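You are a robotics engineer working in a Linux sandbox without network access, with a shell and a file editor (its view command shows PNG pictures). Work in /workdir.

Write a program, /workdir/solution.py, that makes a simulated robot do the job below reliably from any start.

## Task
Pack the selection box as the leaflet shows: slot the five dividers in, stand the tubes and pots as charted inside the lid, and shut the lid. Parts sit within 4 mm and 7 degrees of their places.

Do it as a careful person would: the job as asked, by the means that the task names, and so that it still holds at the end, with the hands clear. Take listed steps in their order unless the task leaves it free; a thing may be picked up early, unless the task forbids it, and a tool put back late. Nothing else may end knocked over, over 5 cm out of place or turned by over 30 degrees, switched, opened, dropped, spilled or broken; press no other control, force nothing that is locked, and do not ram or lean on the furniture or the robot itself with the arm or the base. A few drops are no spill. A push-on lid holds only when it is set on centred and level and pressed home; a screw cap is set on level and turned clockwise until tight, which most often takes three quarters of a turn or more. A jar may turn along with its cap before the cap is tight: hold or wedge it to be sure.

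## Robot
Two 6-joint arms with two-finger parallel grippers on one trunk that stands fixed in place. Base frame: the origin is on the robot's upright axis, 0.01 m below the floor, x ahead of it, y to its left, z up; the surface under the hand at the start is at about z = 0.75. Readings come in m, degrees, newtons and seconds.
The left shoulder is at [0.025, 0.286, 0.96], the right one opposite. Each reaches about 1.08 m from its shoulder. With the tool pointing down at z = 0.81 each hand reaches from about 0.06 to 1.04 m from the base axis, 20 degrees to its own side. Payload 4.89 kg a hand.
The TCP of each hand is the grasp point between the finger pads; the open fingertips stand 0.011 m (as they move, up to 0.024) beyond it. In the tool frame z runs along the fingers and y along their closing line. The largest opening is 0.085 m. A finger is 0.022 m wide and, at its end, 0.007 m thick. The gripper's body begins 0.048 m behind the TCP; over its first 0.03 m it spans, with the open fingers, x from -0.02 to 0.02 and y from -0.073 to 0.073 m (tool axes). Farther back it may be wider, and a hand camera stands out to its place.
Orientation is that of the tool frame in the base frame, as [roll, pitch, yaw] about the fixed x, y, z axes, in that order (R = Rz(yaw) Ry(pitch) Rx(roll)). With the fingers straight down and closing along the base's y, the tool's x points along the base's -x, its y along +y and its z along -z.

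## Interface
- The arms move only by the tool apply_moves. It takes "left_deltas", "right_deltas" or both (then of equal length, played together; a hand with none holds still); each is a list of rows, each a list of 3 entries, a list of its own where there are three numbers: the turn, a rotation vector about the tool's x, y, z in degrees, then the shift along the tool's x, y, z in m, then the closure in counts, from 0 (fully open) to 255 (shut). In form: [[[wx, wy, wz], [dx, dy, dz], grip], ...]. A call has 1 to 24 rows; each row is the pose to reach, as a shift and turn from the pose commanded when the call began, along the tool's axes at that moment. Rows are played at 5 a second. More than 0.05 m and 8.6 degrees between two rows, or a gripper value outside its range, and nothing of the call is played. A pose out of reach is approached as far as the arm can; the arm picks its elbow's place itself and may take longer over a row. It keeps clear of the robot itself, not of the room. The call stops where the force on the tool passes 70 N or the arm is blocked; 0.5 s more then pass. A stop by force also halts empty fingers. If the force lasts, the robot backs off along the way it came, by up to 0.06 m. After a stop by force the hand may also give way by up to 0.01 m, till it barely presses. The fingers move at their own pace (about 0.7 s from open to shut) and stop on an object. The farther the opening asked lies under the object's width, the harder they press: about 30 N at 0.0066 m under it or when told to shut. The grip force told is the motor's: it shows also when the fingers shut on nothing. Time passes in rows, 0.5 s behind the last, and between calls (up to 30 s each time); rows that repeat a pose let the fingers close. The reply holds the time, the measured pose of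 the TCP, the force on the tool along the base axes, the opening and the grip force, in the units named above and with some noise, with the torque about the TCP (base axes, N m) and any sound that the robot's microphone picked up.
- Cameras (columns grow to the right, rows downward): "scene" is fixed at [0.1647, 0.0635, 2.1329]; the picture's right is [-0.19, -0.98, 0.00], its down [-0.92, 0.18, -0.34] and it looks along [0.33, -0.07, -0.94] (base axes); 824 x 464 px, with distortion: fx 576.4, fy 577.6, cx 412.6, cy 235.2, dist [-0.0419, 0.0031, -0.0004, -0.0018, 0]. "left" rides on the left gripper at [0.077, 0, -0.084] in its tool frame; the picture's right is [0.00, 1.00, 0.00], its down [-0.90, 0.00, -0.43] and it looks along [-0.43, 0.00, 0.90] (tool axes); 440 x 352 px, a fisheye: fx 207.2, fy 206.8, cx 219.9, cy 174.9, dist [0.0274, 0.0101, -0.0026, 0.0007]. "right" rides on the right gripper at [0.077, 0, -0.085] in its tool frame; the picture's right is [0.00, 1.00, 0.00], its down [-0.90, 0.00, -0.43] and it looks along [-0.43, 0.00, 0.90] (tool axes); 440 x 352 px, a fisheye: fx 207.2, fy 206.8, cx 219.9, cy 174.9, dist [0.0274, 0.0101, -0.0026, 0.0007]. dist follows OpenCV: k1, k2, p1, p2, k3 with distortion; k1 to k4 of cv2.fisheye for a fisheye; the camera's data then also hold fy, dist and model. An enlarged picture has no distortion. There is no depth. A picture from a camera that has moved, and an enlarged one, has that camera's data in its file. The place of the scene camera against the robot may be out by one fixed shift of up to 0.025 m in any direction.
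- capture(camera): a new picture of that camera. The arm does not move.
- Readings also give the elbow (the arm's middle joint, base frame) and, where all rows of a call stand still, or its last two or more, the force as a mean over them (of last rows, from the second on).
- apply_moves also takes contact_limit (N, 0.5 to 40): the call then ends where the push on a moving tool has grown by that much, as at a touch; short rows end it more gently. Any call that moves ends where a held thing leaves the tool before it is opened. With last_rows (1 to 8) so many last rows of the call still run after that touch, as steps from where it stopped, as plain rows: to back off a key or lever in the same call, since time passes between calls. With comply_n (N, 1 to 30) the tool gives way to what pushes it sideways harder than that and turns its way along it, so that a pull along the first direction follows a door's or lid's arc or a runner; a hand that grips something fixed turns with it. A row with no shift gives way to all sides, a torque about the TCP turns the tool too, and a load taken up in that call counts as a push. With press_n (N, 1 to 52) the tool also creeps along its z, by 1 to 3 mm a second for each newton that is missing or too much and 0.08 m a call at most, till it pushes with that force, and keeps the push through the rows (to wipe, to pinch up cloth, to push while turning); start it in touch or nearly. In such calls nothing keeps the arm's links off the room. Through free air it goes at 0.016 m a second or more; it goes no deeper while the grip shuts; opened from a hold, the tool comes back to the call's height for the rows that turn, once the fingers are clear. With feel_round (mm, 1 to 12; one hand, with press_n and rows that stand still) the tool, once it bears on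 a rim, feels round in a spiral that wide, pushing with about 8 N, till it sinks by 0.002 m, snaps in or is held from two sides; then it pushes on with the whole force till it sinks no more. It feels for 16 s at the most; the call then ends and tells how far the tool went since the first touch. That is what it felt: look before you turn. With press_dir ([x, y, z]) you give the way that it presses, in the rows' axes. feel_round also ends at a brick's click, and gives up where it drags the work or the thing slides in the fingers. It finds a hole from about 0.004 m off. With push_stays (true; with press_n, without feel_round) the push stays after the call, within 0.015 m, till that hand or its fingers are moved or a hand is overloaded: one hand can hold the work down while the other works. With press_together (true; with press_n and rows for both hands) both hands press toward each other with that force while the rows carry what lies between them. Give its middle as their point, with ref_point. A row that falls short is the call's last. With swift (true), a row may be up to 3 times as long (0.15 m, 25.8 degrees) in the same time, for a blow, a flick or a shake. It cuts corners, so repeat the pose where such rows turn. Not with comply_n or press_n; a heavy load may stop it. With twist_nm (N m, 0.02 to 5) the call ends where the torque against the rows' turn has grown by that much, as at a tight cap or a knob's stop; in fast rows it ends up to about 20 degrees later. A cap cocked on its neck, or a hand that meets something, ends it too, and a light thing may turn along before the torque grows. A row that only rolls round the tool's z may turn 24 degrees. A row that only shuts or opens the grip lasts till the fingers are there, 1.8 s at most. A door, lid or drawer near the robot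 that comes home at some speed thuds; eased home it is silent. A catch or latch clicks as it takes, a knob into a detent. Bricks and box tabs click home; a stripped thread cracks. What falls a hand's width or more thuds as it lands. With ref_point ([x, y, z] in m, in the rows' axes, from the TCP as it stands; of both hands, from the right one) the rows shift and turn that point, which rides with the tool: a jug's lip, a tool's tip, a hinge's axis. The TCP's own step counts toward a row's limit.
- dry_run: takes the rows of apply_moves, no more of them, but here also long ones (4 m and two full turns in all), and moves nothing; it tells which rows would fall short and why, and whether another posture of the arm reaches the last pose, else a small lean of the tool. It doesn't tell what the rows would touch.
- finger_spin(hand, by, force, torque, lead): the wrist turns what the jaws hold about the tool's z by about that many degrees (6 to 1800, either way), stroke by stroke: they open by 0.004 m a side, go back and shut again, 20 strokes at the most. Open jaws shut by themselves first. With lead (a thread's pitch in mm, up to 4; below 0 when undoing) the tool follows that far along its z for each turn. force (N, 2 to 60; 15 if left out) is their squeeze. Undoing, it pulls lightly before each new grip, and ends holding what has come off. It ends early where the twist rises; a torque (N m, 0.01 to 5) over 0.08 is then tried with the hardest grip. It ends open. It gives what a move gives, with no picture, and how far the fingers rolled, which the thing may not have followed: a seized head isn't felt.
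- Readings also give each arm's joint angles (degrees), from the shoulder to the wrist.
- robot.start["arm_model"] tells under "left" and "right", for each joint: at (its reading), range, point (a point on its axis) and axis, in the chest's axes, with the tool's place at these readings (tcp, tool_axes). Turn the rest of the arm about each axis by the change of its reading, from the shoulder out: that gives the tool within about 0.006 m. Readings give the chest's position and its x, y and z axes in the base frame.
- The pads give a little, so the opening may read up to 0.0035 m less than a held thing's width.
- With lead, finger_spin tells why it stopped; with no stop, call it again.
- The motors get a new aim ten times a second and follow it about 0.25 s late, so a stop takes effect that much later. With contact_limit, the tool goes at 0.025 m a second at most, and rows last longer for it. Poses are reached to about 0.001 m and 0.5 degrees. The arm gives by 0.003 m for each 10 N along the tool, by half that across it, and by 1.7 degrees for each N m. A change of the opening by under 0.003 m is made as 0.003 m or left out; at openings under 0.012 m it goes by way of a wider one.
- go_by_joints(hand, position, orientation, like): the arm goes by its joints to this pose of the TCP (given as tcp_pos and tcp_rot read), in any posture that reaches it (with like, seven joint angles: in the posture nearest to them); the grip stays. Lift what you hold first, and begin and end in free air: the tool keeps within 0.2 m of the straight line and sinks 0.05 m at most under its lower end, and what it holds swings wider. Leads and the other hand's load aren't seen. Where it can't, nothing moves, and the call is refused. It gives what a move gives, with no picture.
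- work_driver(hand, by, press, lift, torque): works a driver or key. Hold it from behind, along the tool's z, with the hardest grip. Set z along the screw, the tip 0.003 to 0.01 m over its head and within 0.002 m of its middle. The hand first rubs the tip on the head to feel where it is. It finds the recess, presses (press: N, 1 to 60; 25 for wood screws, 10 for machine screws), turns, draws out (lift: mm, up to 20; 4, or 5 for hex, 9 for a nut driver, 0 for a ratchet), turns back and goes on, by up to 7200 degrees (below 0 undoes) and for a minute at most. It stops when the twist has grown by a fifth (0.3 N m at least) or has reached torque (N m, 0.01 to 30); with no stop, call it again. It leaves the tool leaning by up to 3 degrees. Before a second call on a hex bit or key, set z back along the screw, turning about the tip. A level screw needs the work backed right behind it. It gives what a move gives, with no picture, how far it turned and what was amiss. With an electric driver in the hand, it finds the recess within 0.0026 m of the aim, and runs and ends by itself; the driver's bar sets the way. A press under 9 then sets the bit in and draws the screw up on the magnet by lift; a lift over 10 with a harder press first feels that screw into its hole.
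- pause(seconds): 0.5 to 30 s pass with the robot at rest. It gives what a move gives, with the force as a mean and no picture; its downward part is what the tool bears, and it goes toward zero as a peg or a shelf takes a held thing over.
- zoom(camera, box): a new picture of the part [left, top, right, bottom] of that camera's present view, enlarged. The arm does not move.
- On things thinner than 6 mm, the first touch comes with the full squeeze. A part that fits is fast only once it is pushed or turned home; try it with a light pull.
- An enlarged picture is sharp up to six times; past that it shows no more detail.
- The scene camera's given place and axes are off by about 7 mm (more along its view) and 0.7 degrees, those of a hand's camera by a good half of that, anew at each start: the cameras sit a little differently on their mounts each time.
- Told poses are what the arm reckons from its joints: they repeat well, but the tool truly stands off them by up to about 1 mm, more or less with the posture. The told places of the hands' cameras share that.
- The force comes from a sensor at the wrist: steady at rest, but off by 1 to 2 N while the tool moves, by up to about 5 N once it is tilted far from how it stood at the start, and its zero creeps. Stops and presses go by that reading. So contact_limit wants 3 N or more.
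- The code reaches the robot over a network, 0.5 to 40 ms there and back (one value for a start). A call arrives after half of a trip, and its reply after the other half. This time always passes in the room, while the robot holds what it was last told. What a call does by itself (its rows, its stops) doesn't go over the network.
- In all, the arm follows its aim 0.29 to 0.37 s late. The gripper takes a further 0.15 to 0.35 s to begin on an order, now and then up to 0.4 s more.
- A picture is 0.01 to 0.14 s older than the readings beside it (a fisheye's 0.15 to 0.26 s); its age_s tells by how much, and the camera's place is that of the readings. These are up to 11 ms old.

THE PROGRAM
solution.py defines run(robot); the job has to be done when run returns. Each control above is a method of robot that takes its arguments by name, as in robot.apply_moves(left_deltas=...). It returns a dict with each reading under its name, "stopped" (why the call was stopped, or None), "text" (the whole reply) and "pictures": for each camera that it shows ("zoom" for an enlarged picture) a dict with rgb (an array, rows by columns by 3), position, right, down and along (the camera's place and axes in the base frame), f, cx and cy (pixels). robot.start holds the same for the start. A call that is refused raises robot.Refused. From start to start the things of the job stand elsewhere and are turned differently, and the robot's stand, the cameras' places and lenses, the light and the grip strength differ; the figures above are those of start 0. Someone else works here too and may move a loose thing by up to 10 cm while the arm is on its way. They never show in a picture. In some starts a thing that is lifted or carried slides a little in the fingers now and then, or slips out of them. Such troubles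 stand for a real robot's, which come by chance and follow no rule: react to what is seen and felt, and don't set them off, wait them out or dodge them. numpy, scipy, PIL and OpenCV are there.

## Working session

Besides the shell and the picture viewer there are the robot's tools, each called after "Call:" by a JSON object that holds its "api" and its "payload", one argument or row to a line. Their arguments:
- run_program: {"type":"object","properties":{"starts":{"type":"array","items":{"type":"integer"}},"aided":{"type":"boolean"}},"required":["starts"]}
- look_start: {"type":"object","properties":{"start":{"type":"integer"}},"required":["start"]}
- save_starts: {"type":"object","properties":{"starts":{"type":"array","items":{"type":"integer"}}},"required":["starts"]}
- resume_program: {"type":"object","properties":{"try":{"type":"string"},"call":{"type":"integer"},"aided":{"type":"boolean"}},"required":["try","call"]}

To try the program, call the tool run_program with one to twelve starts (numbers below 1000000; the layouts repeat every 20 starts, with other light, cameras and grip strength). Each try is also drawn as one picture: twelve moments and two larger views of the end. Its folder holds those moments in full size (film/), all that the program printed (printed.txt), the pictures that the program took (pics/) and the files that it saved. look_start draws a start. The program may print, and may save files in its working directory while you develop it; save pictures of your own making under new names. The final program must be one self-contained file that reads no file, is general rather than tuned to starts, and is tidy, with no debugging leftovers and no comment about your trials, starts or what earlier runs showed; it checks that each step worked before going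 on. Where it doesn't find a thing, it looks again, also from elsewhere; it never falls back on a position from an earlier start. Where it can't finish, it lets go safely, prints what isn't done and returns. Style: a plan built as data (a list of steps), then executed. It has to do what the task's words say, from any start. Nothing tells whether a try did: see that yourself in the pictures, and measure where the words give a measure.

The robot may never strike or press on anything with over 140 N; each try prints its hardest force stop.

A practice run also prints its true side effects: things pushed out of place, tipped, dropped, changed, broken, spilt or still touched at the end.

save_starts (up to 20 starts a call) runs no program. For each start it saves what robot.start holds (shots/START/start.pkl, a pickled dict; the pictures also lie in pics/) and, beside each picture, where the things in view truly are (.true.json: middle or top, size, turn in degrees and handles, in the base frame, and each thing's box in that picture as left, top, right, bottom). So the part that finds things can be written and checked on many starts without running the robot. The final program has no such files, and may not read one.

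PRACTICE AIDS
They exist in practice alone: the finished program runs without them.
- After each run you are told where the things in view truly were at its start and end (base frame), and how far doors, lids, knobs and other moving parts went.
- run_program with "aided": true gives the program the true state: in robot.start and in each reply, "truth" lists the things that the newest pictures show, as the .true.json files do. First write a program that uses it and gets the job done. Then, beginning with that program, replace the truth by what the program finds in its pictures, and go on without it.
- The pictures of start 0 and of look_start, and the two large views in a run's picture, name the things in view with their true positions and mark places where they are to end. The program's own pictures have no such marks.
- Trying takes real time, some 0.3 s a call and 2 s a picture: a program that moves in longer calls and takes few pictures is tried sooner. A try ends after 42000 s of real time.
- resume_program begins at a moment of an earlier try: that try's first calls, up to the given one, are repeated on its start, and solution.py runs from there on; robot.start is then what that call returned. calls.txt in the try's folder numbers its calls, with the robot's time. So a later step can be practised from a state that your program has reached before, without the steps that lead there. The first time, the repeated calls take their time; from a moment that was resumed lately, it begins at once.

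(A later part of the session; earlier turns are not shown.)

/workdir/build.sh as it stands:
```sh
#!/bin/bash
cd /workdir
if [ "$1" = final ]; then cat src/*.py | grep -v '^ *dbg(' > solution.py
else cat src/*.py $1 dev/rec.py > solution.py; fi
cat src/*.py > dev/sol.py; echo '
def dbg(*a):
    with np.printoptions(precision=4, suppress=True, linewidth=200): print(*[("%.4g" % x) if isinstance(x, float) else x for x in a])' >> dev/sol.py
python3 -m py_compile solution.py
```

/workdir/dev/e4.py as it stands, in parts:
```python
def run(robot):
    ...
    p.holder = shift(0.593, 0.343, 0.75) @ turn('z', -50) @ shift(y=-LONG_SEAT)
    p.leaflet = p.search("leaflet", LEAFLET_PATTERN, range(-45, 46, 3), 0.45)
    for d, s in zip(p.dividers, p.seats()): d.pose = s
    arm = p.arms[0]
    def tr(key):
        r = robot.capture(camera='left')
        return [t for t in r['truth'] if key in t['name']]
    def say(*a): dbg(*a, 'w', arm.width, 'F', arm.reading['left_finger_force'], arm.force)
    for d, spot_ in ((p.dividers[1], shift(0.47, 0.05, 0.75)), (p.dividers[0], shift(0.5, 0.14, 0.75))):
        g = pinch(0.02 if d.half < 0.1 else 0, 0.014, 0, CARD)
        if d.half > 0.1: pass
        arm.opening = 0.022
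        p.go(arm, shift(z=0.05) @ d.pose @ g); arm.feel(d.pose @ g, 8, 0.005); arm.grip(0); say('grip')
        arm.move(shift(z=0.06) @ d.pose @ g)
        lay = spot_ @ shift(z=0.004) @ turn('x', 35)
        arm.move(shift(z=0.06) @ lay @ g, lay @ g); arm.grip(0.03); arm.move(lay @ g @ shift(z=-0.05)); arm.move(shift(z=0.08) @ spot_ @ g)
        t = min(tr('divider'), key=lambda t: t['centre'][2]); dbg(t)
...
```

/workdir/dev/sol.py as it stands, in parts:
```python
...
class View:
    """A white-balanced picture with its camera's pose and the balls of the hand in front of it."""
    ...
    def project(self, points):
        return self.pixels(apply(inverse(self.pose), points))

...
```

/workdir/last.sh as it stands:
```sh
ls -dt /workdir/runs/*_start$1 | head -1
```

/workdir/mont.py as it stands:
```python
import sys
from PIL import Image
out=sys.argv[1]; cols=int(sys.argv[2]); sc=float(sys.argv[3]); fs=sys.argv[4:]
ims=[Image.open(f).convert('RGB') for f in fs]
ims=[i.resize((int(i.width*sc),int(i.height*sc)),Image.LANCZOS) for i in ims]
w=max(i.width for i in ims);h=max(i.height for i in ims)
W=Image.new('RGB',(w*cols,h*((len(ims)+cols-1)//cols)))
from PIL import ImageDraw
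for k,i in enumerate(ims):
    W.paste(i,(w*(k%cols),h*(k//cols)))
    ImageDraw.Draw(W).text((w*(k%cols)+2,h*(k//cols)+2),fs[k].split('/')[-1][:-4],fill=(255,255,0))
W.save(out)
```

```bash
cd /workdir && cut -c1-260 runs/007_start0/log.txt | head -14; ls runs/007_start0/pics runs/007_start0/film; python3 mont.py /tmp/m.png 2 1.4 $(ls runs/007_start0/pics/*left.png | tail -2)
```

```text
[0] search leaflet [0.844 0.182] -3 0.6287
[4] grip w 0.0023 F 24.2 [ 0.4 -0.4  0. ]
[10] {'name': 'short divider', 'centre': [0.47, 0.037, 0.751], 'size': [0.09, 0.003, 0.028], 'yaw': 2.0, 'tilt': 90, 'foot_top_z': [0.75, 0.752]}
[13]    ! apply_moves stopped in row 14 (left hand): the force on the tool changed by as much as was asked; the  {}
[13] touch True 0.0003536 w 0.0408 F 0 [ 0.1 -0.5  0.4]
[15] before 0.001354 w 0.0408 F 0 [-0.2 -0.6 -0.3]
[16] edge grip w 0.0279 F 16.5 [-0.6  0.   2.9]
[19] lifted {'name': 'short divider', 'centre': [0.47, 0.037, 0.829], 'size': [0.09, 0.003, 0.028], 'yaw': 0.0, 'tilt': 91, 'foot_top_z': [0.827, 0.831]} w 0.0279 F 17.1 [ 0.1 -0.2 -0.7]
[20]    ! apply_moves stopped in row 4 (left hand): the held thing left the tool; the commanded pose is now the  {}
[20] Traceback (most recent call last):
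  File "solution.py", line 1123, in run
    _run(rec)
    ~~~~^^^^^
  File "solution.py", line 1090, in run
runs/007_start0/film:
00_0s.png
01_6s.png
02_6s.png
03_12s.png
04_17s.png
05_17s.png
06_24s.png
07_24s.png
08_29s.png
09_34s.png
10_34s.png
11_34s.png

runs/007_start0/pics:
000_left.json
000_left.png
000_right.json
000_right.png
000_scene.json
000_scene.png
013_left.json
013_left.png
024_left.json
024_left.png
```

View /tmp/m.png

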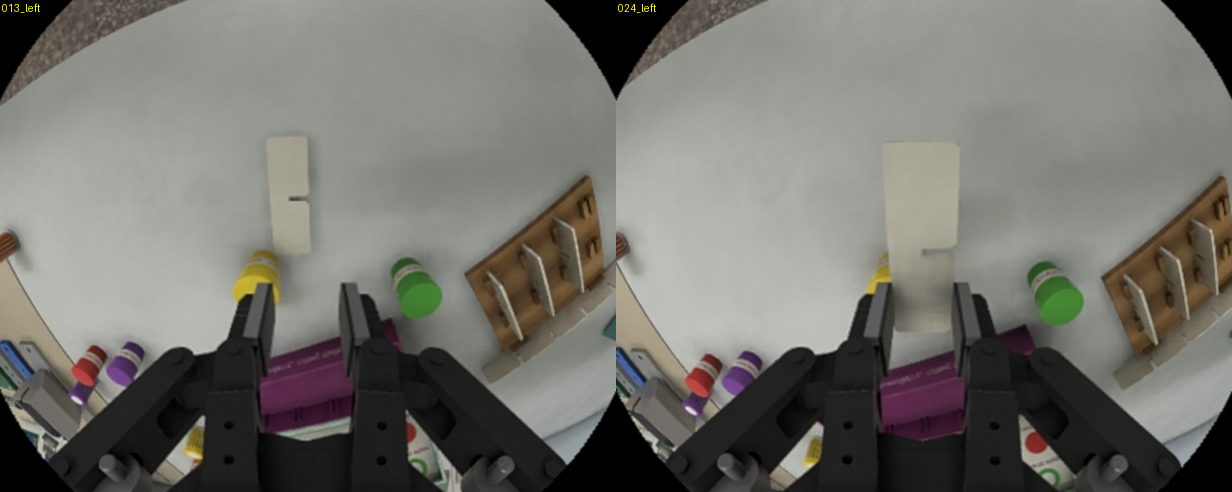

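```bash
cd /workdir && sed -i 's/shift(0.47, 0.05, 0.75)/shift(0.43, 0.08, 0.75)/; s/shift(0.5, 0.14, 0.75)/shift(0.47, -0.09, 0.75)/' dev/e4.py && ./build.sh dev/e4.py
```

```text
(no output)
```

Call:
{"api": "run_program", "payload": {
  "starts": [0],
  "aided": true
}}

```text
start 0: the program ran to its end; ended at 98 s after 70 calls; force stops 0; side effects: none; picture: runs/008_start0/film.png
truly, at the start (base frame, m): selection box middle [0.678, 0.041, 0.766], turned -65.0 degrees; long divider middle [0.593, 0.343, 0.772], turned -50.0 degrees; short divider middle [0.483, 0.332, 0.772], turned 40.0 degrees; short divider middle [0.509, 0.3, 0.772], turned 40.0 degrees; short divider middle [0.535, 0.269, 0.772], turned 40.0 degrees; short divider middle [0.562, 0.237, 0.772], turned 40.0 degrees; green straw tube middle [0.721, -0.143, 0.772], turned -11.0 degrees; purple straw tube middle [0.723, -0.264, 0.772], turned 171.0 degrees; red straw tube middle [0.786, -0.223, 0.772], turned 132.0 degrees; orange straw tube middle [0.503, -0.286, 0.772], turned -143.0 degrees; yellow straw tube middle [0.82, -0.113, 0.772], turned -83.0 degrees; red sherbet pot middle [0.661, -0.216, 0.771], turned -73.0 degrees; orange sherbet pot middle [0.952, -0.147, 0.771], turned -155.0 degrees; yellow sherbet pot middle [0.526, 0.015, 0.771], turned -107.0 degrees; green sherbet pot middle [0.533, 0.133, 0.771], turned -134.0 degrees; purple sherbet pot middle [0.644, -0.15, 0.771], turned 120.0 degrees
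truly, at the end (base frame, m): selection box middle [0.674, 0.039, 0.766], turned -65.0 degrees; long divider middle [0.47, -0.102, 0.751], turned 0.0 degrees; short divider middle [0.431, 0.068, 0.751], turned 0.0 degrees; short divider middle [0.51, 0.3, 0.772], turned 40.0 degrees; short divider middle [0.536, 0.268, 0.772], turned 40.0 degrees; short divider middle [0.562, 0.237, 0.772], turned 40.0 degrees; green straw tube middle [0.721, -0.143, 0.772], turned -11.0 degrees; purple straw tube middle [0.723, -0.264, 0.772], turned 171.0 degrees; red straw tube middle [0.786, -0.223, 0.772], turned 132.0 degrees; orange straw tube middle [0.503, -0.286, 0.772], turned -143.0 degrees; yellow straw tube middle [0.82, -0.113, 0.772], turned -83.0 degrees; red sherbet pot middle [0.661, -0.216, 0.771], turned -73.0 degrees; orange sherbet pot middle [0.952, -0.147, 0.771], turned -155.0 degrees; yellow sherbet pot middle [0.526, 0.015, 0.771], turned -107.0 degrees; green sherbet pot middle [0.533, 0.133, 0.771], turned -134.0 degrees; purple sherbet pot middle [0.644, -0.15, 0.771], turned 120.0 degrees
```

```bash
cd /workdir && cut -c1-330 $(./last.sh 0)/log.txt
```

```text
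[0] search leaflet [0.844 0.182] -3 0.6287
[4] grip w 0.0023 F 24.5 [ 0.  -0.6  0.1]
[10] {'name': 'short divider', 'centre': [0.431, 0.068, 0.751], 'size': [0.09, 0.003, 0.028], 'yaw': 2.0, 'tilt': 90, 'foot_top_z': [0.75, 0.752]}
[13]    ! apply_moves stopped in row 14 (left hand): the force on the tool changed by as much as was asked; the  {}
[13] touch True 0.0001536 w 0.0408 F 0.6 [0.  0.  0.7]
[15] before 0.001254 w 0.0408 F 0 [-0.2 -0.7  0. ]
[16] edge grip w 0.0276 F 16.8 [-0.6 -0.2  2.1]
[19] lifted {'name': 'short divider', 'centre': [0.43, 0.068, 0.829], 'size': [0.09, 0.003, 0.028], 'yaw': 0.0, 'tilt': 90, 'foot_top_z': [0.828, 0.83]} w 0.0276 F 16.3 [ 0.  -0.3 -0.7]
[25] grip w 0.0023 F 24.2 [ 0.2 -0.2  0.1]
[31] {'name': 'long divider', 'centre': [0.47, -0.102, 0.751], 'size': [0.231, 0.003, 0.028], 'yaw': 0.0, 'tilt': 90, 'foot_top_z': [0.75, 0.752]}
[34]    ! apply_moves stopped in row 13 (left hand): the force on the tool changed by as much as was asked; the  {}
[34] touch True 0.0002536 w 0.0408 F 0.1 [-0.2 -0.5  1.1]
[36] before 0.001454 w 0.0408 F 0 [-0.2 -0.4  0.3]
[37] edge grip w 0.0279 F 28.7 [-0.2 -0.3 -0.6]
[40] lifted {'name': 'long divider', 'centre': [0.47, -0.102, 0.829], 'size': [0.231, 0.003, 0.028], 'yaw': 0.0, 'tilt': 90, 'foot_top_z': [0.828, 0.831]} w 0.0279 F 28.5 [-0.3 -0.2 -1. ]
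[47] lid 0.1 0.1 [ 0.9 -0.1  0.2] [-0.0004  0.1003  0.1012] [] []
[49] lid 0.12 0.1 [-0.5 -0.2  0. ] [-0.0012  0.1203  0.1012] [] []
[51] lid 0.07 0.11 [ 0.4 -0.1 -0.3] [-0.0007  0.0707  0.1106] [] []
[53] lid 0.09 0.11 [ 0.2 -0.3  0.1] [-0.0007  0.0906  0.1105] [] []
[55] lid 0.05 0.11 [0.8 0.1 0. ] [-0.0003  0.0502  0.1111] [] []
[57] lid 0.03 0.11 [ 0.4 -0.1 -0.3] [-0.0005  0.0304  0.1109] [] []
[59] lid 0.01 0.1 [ 0.3  0.2 -0.2] [0.     0.0104 0.1008] [] []
[61] lid -0.01 0.09 [ 0.3  0.1 -0.3] [-0.0002 -0.0094  0.0905] [] []
[62]    ! apply_moves  {'heard': 'click'}
[63] lid -0.025 0.07 [0.4 0.  0.2] [-0.0004 -0.0249  0.0707] [] ['heard: click']
[65] lid -0.03 0.058 [0.  0.  0.1] [-0.0004 -0.0297  0.0593] [] []
[67] lid -0.03 0.05 [-1.9  0.8  8.9] [-0.0005 -0.03    0.0547] [] []
[70] [{'name': 'selection box', 'centre': [0.674, 0.039, 0.766], 'size': [0.238, 0.097, 0.032], 'yaw': -65.0, 'tilt': 0, 'foot_top_z': [0.75, 0.782]}] []
[70] cpu 0.8509
```

```bash
cd /workdir && python3 -c "
import glob,cv2,numpy as np,json
fs=sorted(glob.glob('runs/008_start0/pics/*scene.png'))[1:]
print(fs)
import sys; sys.path.insert(0,'dev')
from sol import *
j=json.load(open(fs[0][:-3]+'json'))
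ims=[]
for f in fs:
    j['rgb']=cv2.imread(f); v=View(j,np.ones(3)); u=v.project(np.array([[.678,.041,.8]]))[0].astype(int)
    ims.append(cv2.resize(j['rgb'][u[1]-70:u[1]+50,u[0]-80:u[0]+80],None,fx=2,fy=2,interpolation=cv2.INTER_CUBIC))
ims.append(ims[-1]*0)
cv2.imwrite('/tmp/m.png',np.vstack([np.hstack(ims[i:i+4]) for i in (0,4,8)]))
"; ls runs/008_start0/film; python3 mont.py /tmp/m2.png 2 1 $(ls runs/008_start0/film/* | tail -4)
```

```text
['runs/008_start0/pics/059_scene.png', 'runs/008_start0/pics/061_scene.png', 'runs/008_start0/pics/063_scene.png', 'runs/008_start0/pics/065_scene.png', 'runs/008_start0/pics/067_scene.png', 'runs/008_start0/pics/069_scene.png', 'runs/008_start0/pics/071_scene.png', 'runs/008_start0/pics/073_scene.png', 'runs/008_start0/pics/075_scene.png', 'runs/008_start0/pics/077_scene.png', 'runs/008_start0/pics/079_scene.png']
00_0s.png
01_12s.png
02_27s.png
03_45s.png
04_58s.png
05_69s.png
06_79s.png
07_83s.png
08_87s.png
09_92s.png
10_95s.png
11_98s.png
```

View /tmp/m.png

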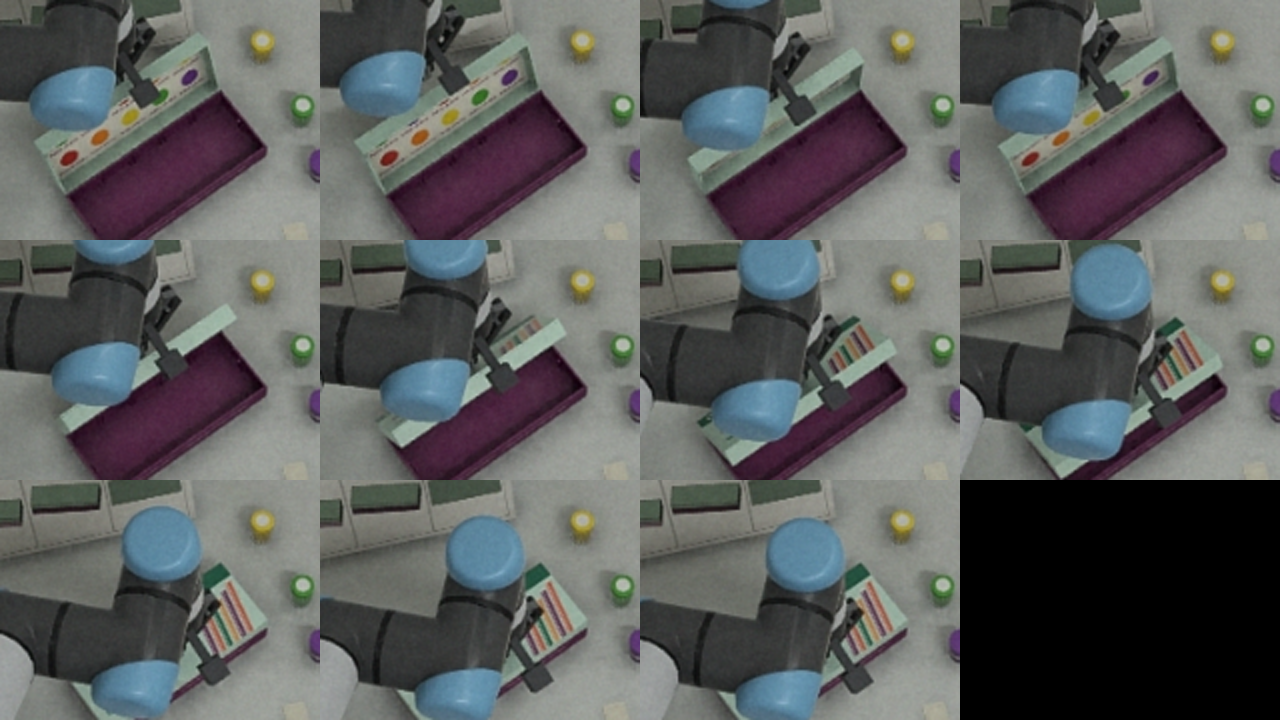

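View /tmp/m2.png

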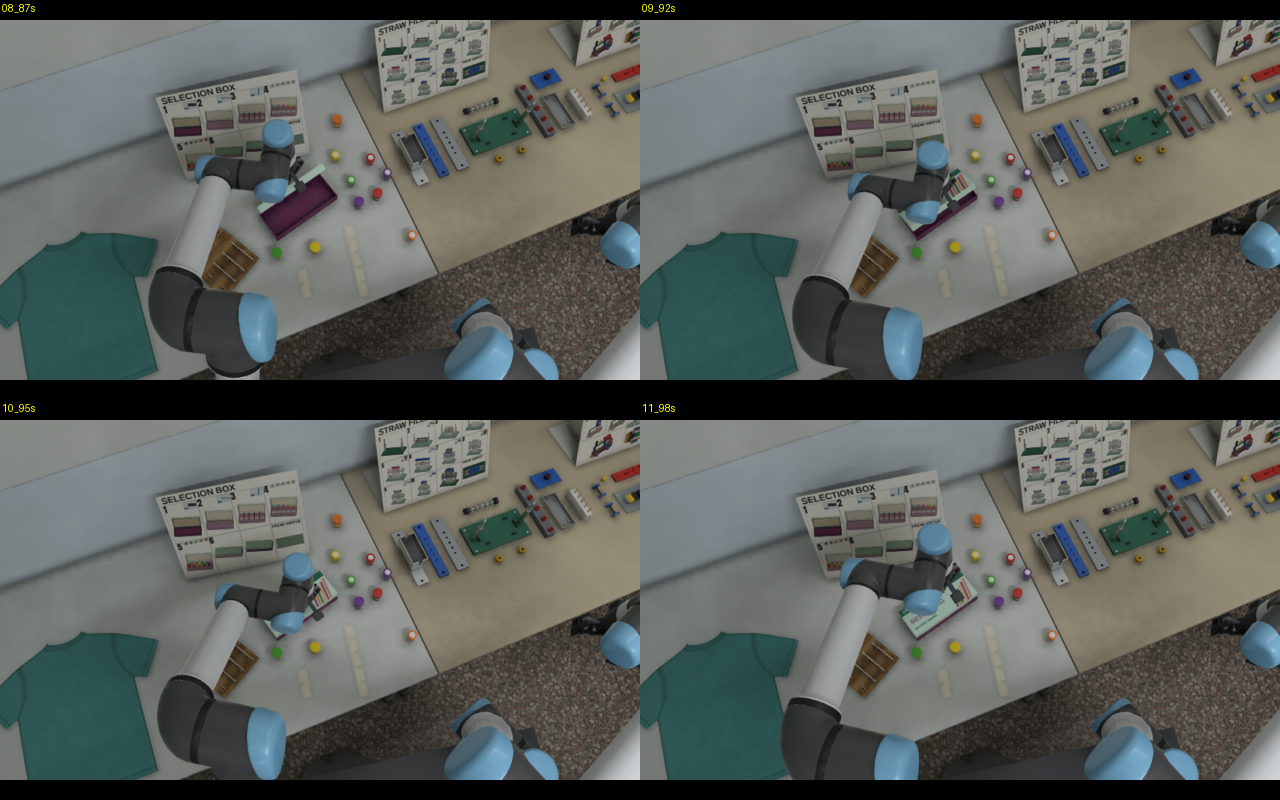

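```bash
cd /workdir
python3 mont.py /tmp/m.png 3 0.9 runs/006_start12/pics/{107,109,199,201}_zoom.png $(ls runs/006_start12/pics/*zoom.png | awk -F/ '$4>"213"' | head -2); ls runs/006_start12/pics/*png | tail -22 | xargs -n1 basename | tr '\n' ' '
```

```text
172_zoom.png 179_zoom.png 181_zoom.png 192_zoom.png 199_zoom.png 201_zoom.png 214_zoom.png 217_zoom.png 220_zoom.png 225_zoom.png 229_zoom.png 232_zoom.png 236_zoom.png 239_zoom.png 243_zoom.png 248_zoom.png 251_zoom.png 254_zoom.png 257_zoom.png 262_zoom.png 266_zoom.png 269_zoom.png 
```

View /tmp/m.png

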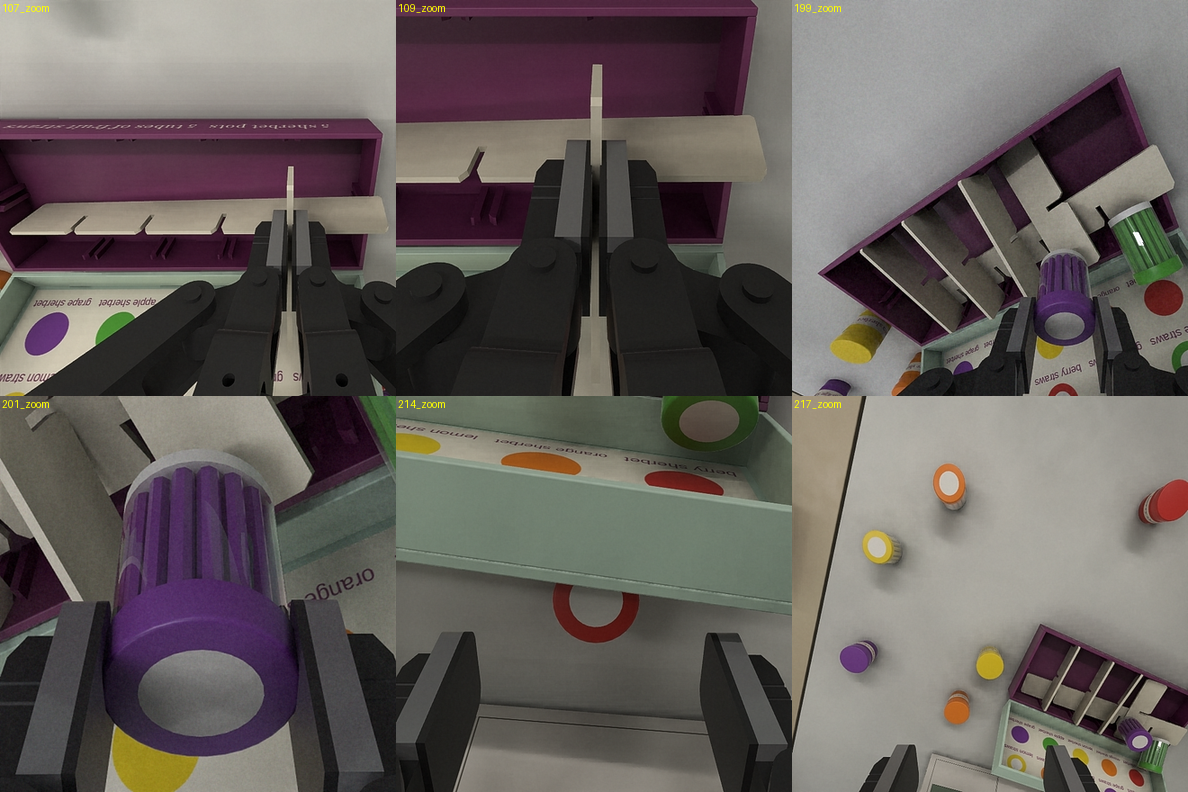

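```bash
cd /workdir && python3 -c "
import pickle,numpy as np
L=pickle.load(open('runs/006_start12/rec.pkl','rb'))
for i in list(range(94,110))+list(range(142,158)):
    n,kw,r=L[i]
    d=kw.get('left_deltas')
    print(i,n[:5],r.get('time'),r.get('left_tcp_pos'),r.get('left_tcp_rot'),r.get('left_ft_force'),r.get('left_torque'), (len(d),np.round(d[-1][0],2),np.round(d[-1][1],4)) if d else '')
print(L[107][2]['text'][:700])
"
```

```text
94 apply 176.5 [0.5852, 0.4829, 0.8438] [-180.0, 0.3, 168.0] [-0.6, -0.3, 0.6] [0.05, -0.08, -0.01] (9, array([ 0.  ,  0.  , 18.77]), array([ 0.0597,  0.2626, -0.0145]))
95 pause 177.5 [0.5852, 0.4827, 0.8436] [179.9, 0.2, 168.0] [-0.7, -0.3, 0.4] [0.05, -0.09, -0.02] 
96 zoom None None None None None 
97 apply 180.3 [0.5856, 0.4837, 0.7939] [-180.0, 0.1, 168.5] [-0.3, -0.5, 1.1] [0.06, -0.04, 0.0] (10, array([ 0.1 ,  0.2 , -0.13]), array([-0.0002,  0.0006,  0.0494]))
98 apply 181.9 [0.5856, 0.4837, 0.7939] [-180.0, 0.1, 168.5] [-0.3, -0.8, 0.8] [0.1, -0.04, -0.01] (2, array([0., 0., 0.]), array([0., 0., 0.]))
99 apply 183.8 [0.5855, 0.4838, 0.8442] [-180.0, 0.1, 168.5] [-0.6, -0.9, 0.4] [0.12, -0.06, -0.02] (6, array([0., 0., 0.]), array([ 0.  ,  0.  , -0.05]))
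100 apply 187.9 [0.6821, 0.1841, 0.8302] [-180.0, 0.1, -173.1] [-0.2, -1.3, 0.6] [0.18, -0.03, 0.0] (17, array([ -0.  ,   0.  , -18.77]), array([-0.1557, -0.2736,  0.0145]))
101 pause 188.9 [0.6822, 0.1841, 0.8306] [-180.0, 0.2, -173.1] [-0.3, -0.9, 0.8] [0.12, -0.03, 0.01] 
102 zoom None None None None None 
103 pause 190.0 [0.6822, 0.1842, 0.8305] [-180.0, 0.2, -173.1] [-0.3, -1.1, 0.9] [0.15, -0.03, 0.0] 
104 zoom None None None None None 
105 apply 191.1 [0.6827, 0.1835, 0.8232] [-179.8, -0.2, -172.7] [0.0, -0.3, 0.6] [0.03, 0.01, 0.0] (1, array([-0.  ,  0.2 , -0.02]), array([ 0.    , -0.0008,  0.0069]))
106 pause 192.1 [0.6827, 0.1834, 0.8231] [-179.9, -0.1, -172.8] [0.0, -0.5, 0.5] [0.07, 0.0, 0.0] 
107 apply 194.2 [0.6828, 0.1831, 0.8087] [-179.8, -0.1, -172.8] [0.4, -0.7, 1.7] [0.07, 0.02, 0.0] (12, array([-0.1 , -0.1 ,  0.28]), array([0.0004, 0.0001, 0.035 ]))
108 apply 195.7 [0.6827, 0.1832, 0.8086] [-179.8, -0.1, -173.3] [-0.2, -0.5, 0.3] [0.07, -0.03, 0.01] (2, array([0., 0., 0.]), array([0., 0., 0.]))
109 apply 197.2 [0.682, 0.184, 0.8295] [179.8, -0.2, -173.3] [-1.1, -0.5, 1.2] [0.07, -0.15, -0.01] (4, array([-0.2 , -0.1 ,  0.28]), array([ 0.0005,  0.0003, -0.0209]))
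142 apply 247.4 [0.5717, 0.1007, 0.852] [-179.7, -0.1, -179.6] [-0.5, -0.3, 0.9] [0.05, -0.06, -0.01] (6, array([0.  , 0.  , 7.01]), array([ 0.122 ,  0.0247, -0.0227]))
143 pause 248.4 [0.5718, 0.1006, 0.8521] [-179.8, -0.2, -179.6] [-0.3, -0.2, 0.9] [0.05, -0.04, -0.01] 
144 zoom None None None None None 
145 apply 251.4 [0.5715, 0.1001, 0.8019] [179.9, 0.2, 179.9] [0.3, -0.2, 1.1] [0.02, 0.06, 0.01] (11, array([-0.2, -0.2,  0.4]), array([ 0.0002, -0.    ,  0.05  ]))
146 apply 253.7 [0.5715, 0.1001, 0.8019] [179.9, 0.2, 179.9] [0.1, -0.3, 0.8] [0.04, 0.02, 0.0] (2, array([0., 0., 0.]), array([0., 0., 0.]))
147 apply 255.6 [0.5713, 0.1004, 0.8523] [179.9, 0.1, 179.9] [-0.7, -1.0, -0.6] [0.14, -0.1, -0.02] (6, array([0., 0., 0.]), array([ 0.  ,  0.  , -0.05]))
148 apply 257.9 [0.7156, 0.2577, 0.8616] [179.8, 0.3, -173.3] [-0.5, -1.3, 0.7] [0.17, -0.08, -0.02] (8, array([-0.  ,  0.  , -7.01]), array([-0.1441,  0.1577, -0.0087]))
149 pause 258.9 [0.7155, 0.2577, 0.8615] [179.8, 0.4, -173.3] [-0.7, -1.4, 0.6] [0.19, -0.1, -0.02] 
150 zoom None None None None None 
151 pause 259.9 [0.7155, 0.2577, 0.8615] [179.8, 0.4, -173.3] [-0.7, -1.2, 0.8] [0.16, -0.11, -0.01] 
152 zoom None None None None None 
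153 apply 261.3 [0.7153, 0.2583, 0.8399] [-179.8, -0.2, -172.8] [-0.2, -0.5, 0.5] [0.08, -0.02, 0.01] (3, array([ 0.2 ,  0.4 , -0.33]), array([0.0002, 0.0008, 0.0214]))
154 pause 262.3 [0.7153, 0.2581, 0.8399] [-179.8, -0.2, -172.8] [-0.1, -0.6, 0.5] [0.09, -0.01, 0.0] 
155 apply 263.7 [0.7151, 0.2579, 0.8352] [-179.9, -0.1, -172.8] [0.4, -0.6, 1.4] [0.08, -0.04, -0.01] (12, array([-0.2 , -0.2 ,  0.17]), array([-0.0003,  0.0006,  0.0353]))
156 apply 265.2 [0.716, 0.2586, 0.8352] [-179.9, -0.1, -172.8] [-0.1, -0.3, 0.5] [0.03, -0.02, 0.0] (2, array([0., 0., 0.]), array([0., 0., 0.]))
157 apply 266.7 [0.7154, 0.259, 0.8606] [-179.9, -0.1, -172.8] [0.6, -0.8, 1.1] [0.12, 0.09, -0.01] (4, array([-0.1 , -0.1 ,  0.16]), array([-0.0003,  0.0006, -0.0259]))
time: 194.2
left_tcp_pos: [0.6828, 0.1831, 0.8087]
left_tcp_rot: [-179.8, -0.1, -172.8]
left_ft_force: [0.4, -0.7, 1.7]
left_torque: [0.07, 0.02, 0.0]
left_gripper_width: 0.0024
left_finger_force: 15.4
left_joint angles: [9.1, 36.4, 0.0, 93.5, 129.9, 89.8, 16.4]
left_elbow: [0.3078, 0.3729, 1.3022]
right_tcp_pos: [0.3304, -0.6401, 1.0865]
right_tcp_rot: [-179.8, 0.0, 149.9]
right_ft_force: [-0.2, 0.2, -0.4]
right_torque: [-0.03, -0.02, 0.03]
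right_gripper_width: 0.0851
right_finger_force: 0.0
right_joint angles: [-61.6, -23.5, 0.0, 116.7, 93.3, 90.2, -31.5]
right_elbow: [-0.0149, -0.2669, 1.3502]
left joints allow a turn about the tool's z of: [190.0, -160.0]
chest position: [0.0001, 0.0001,
```

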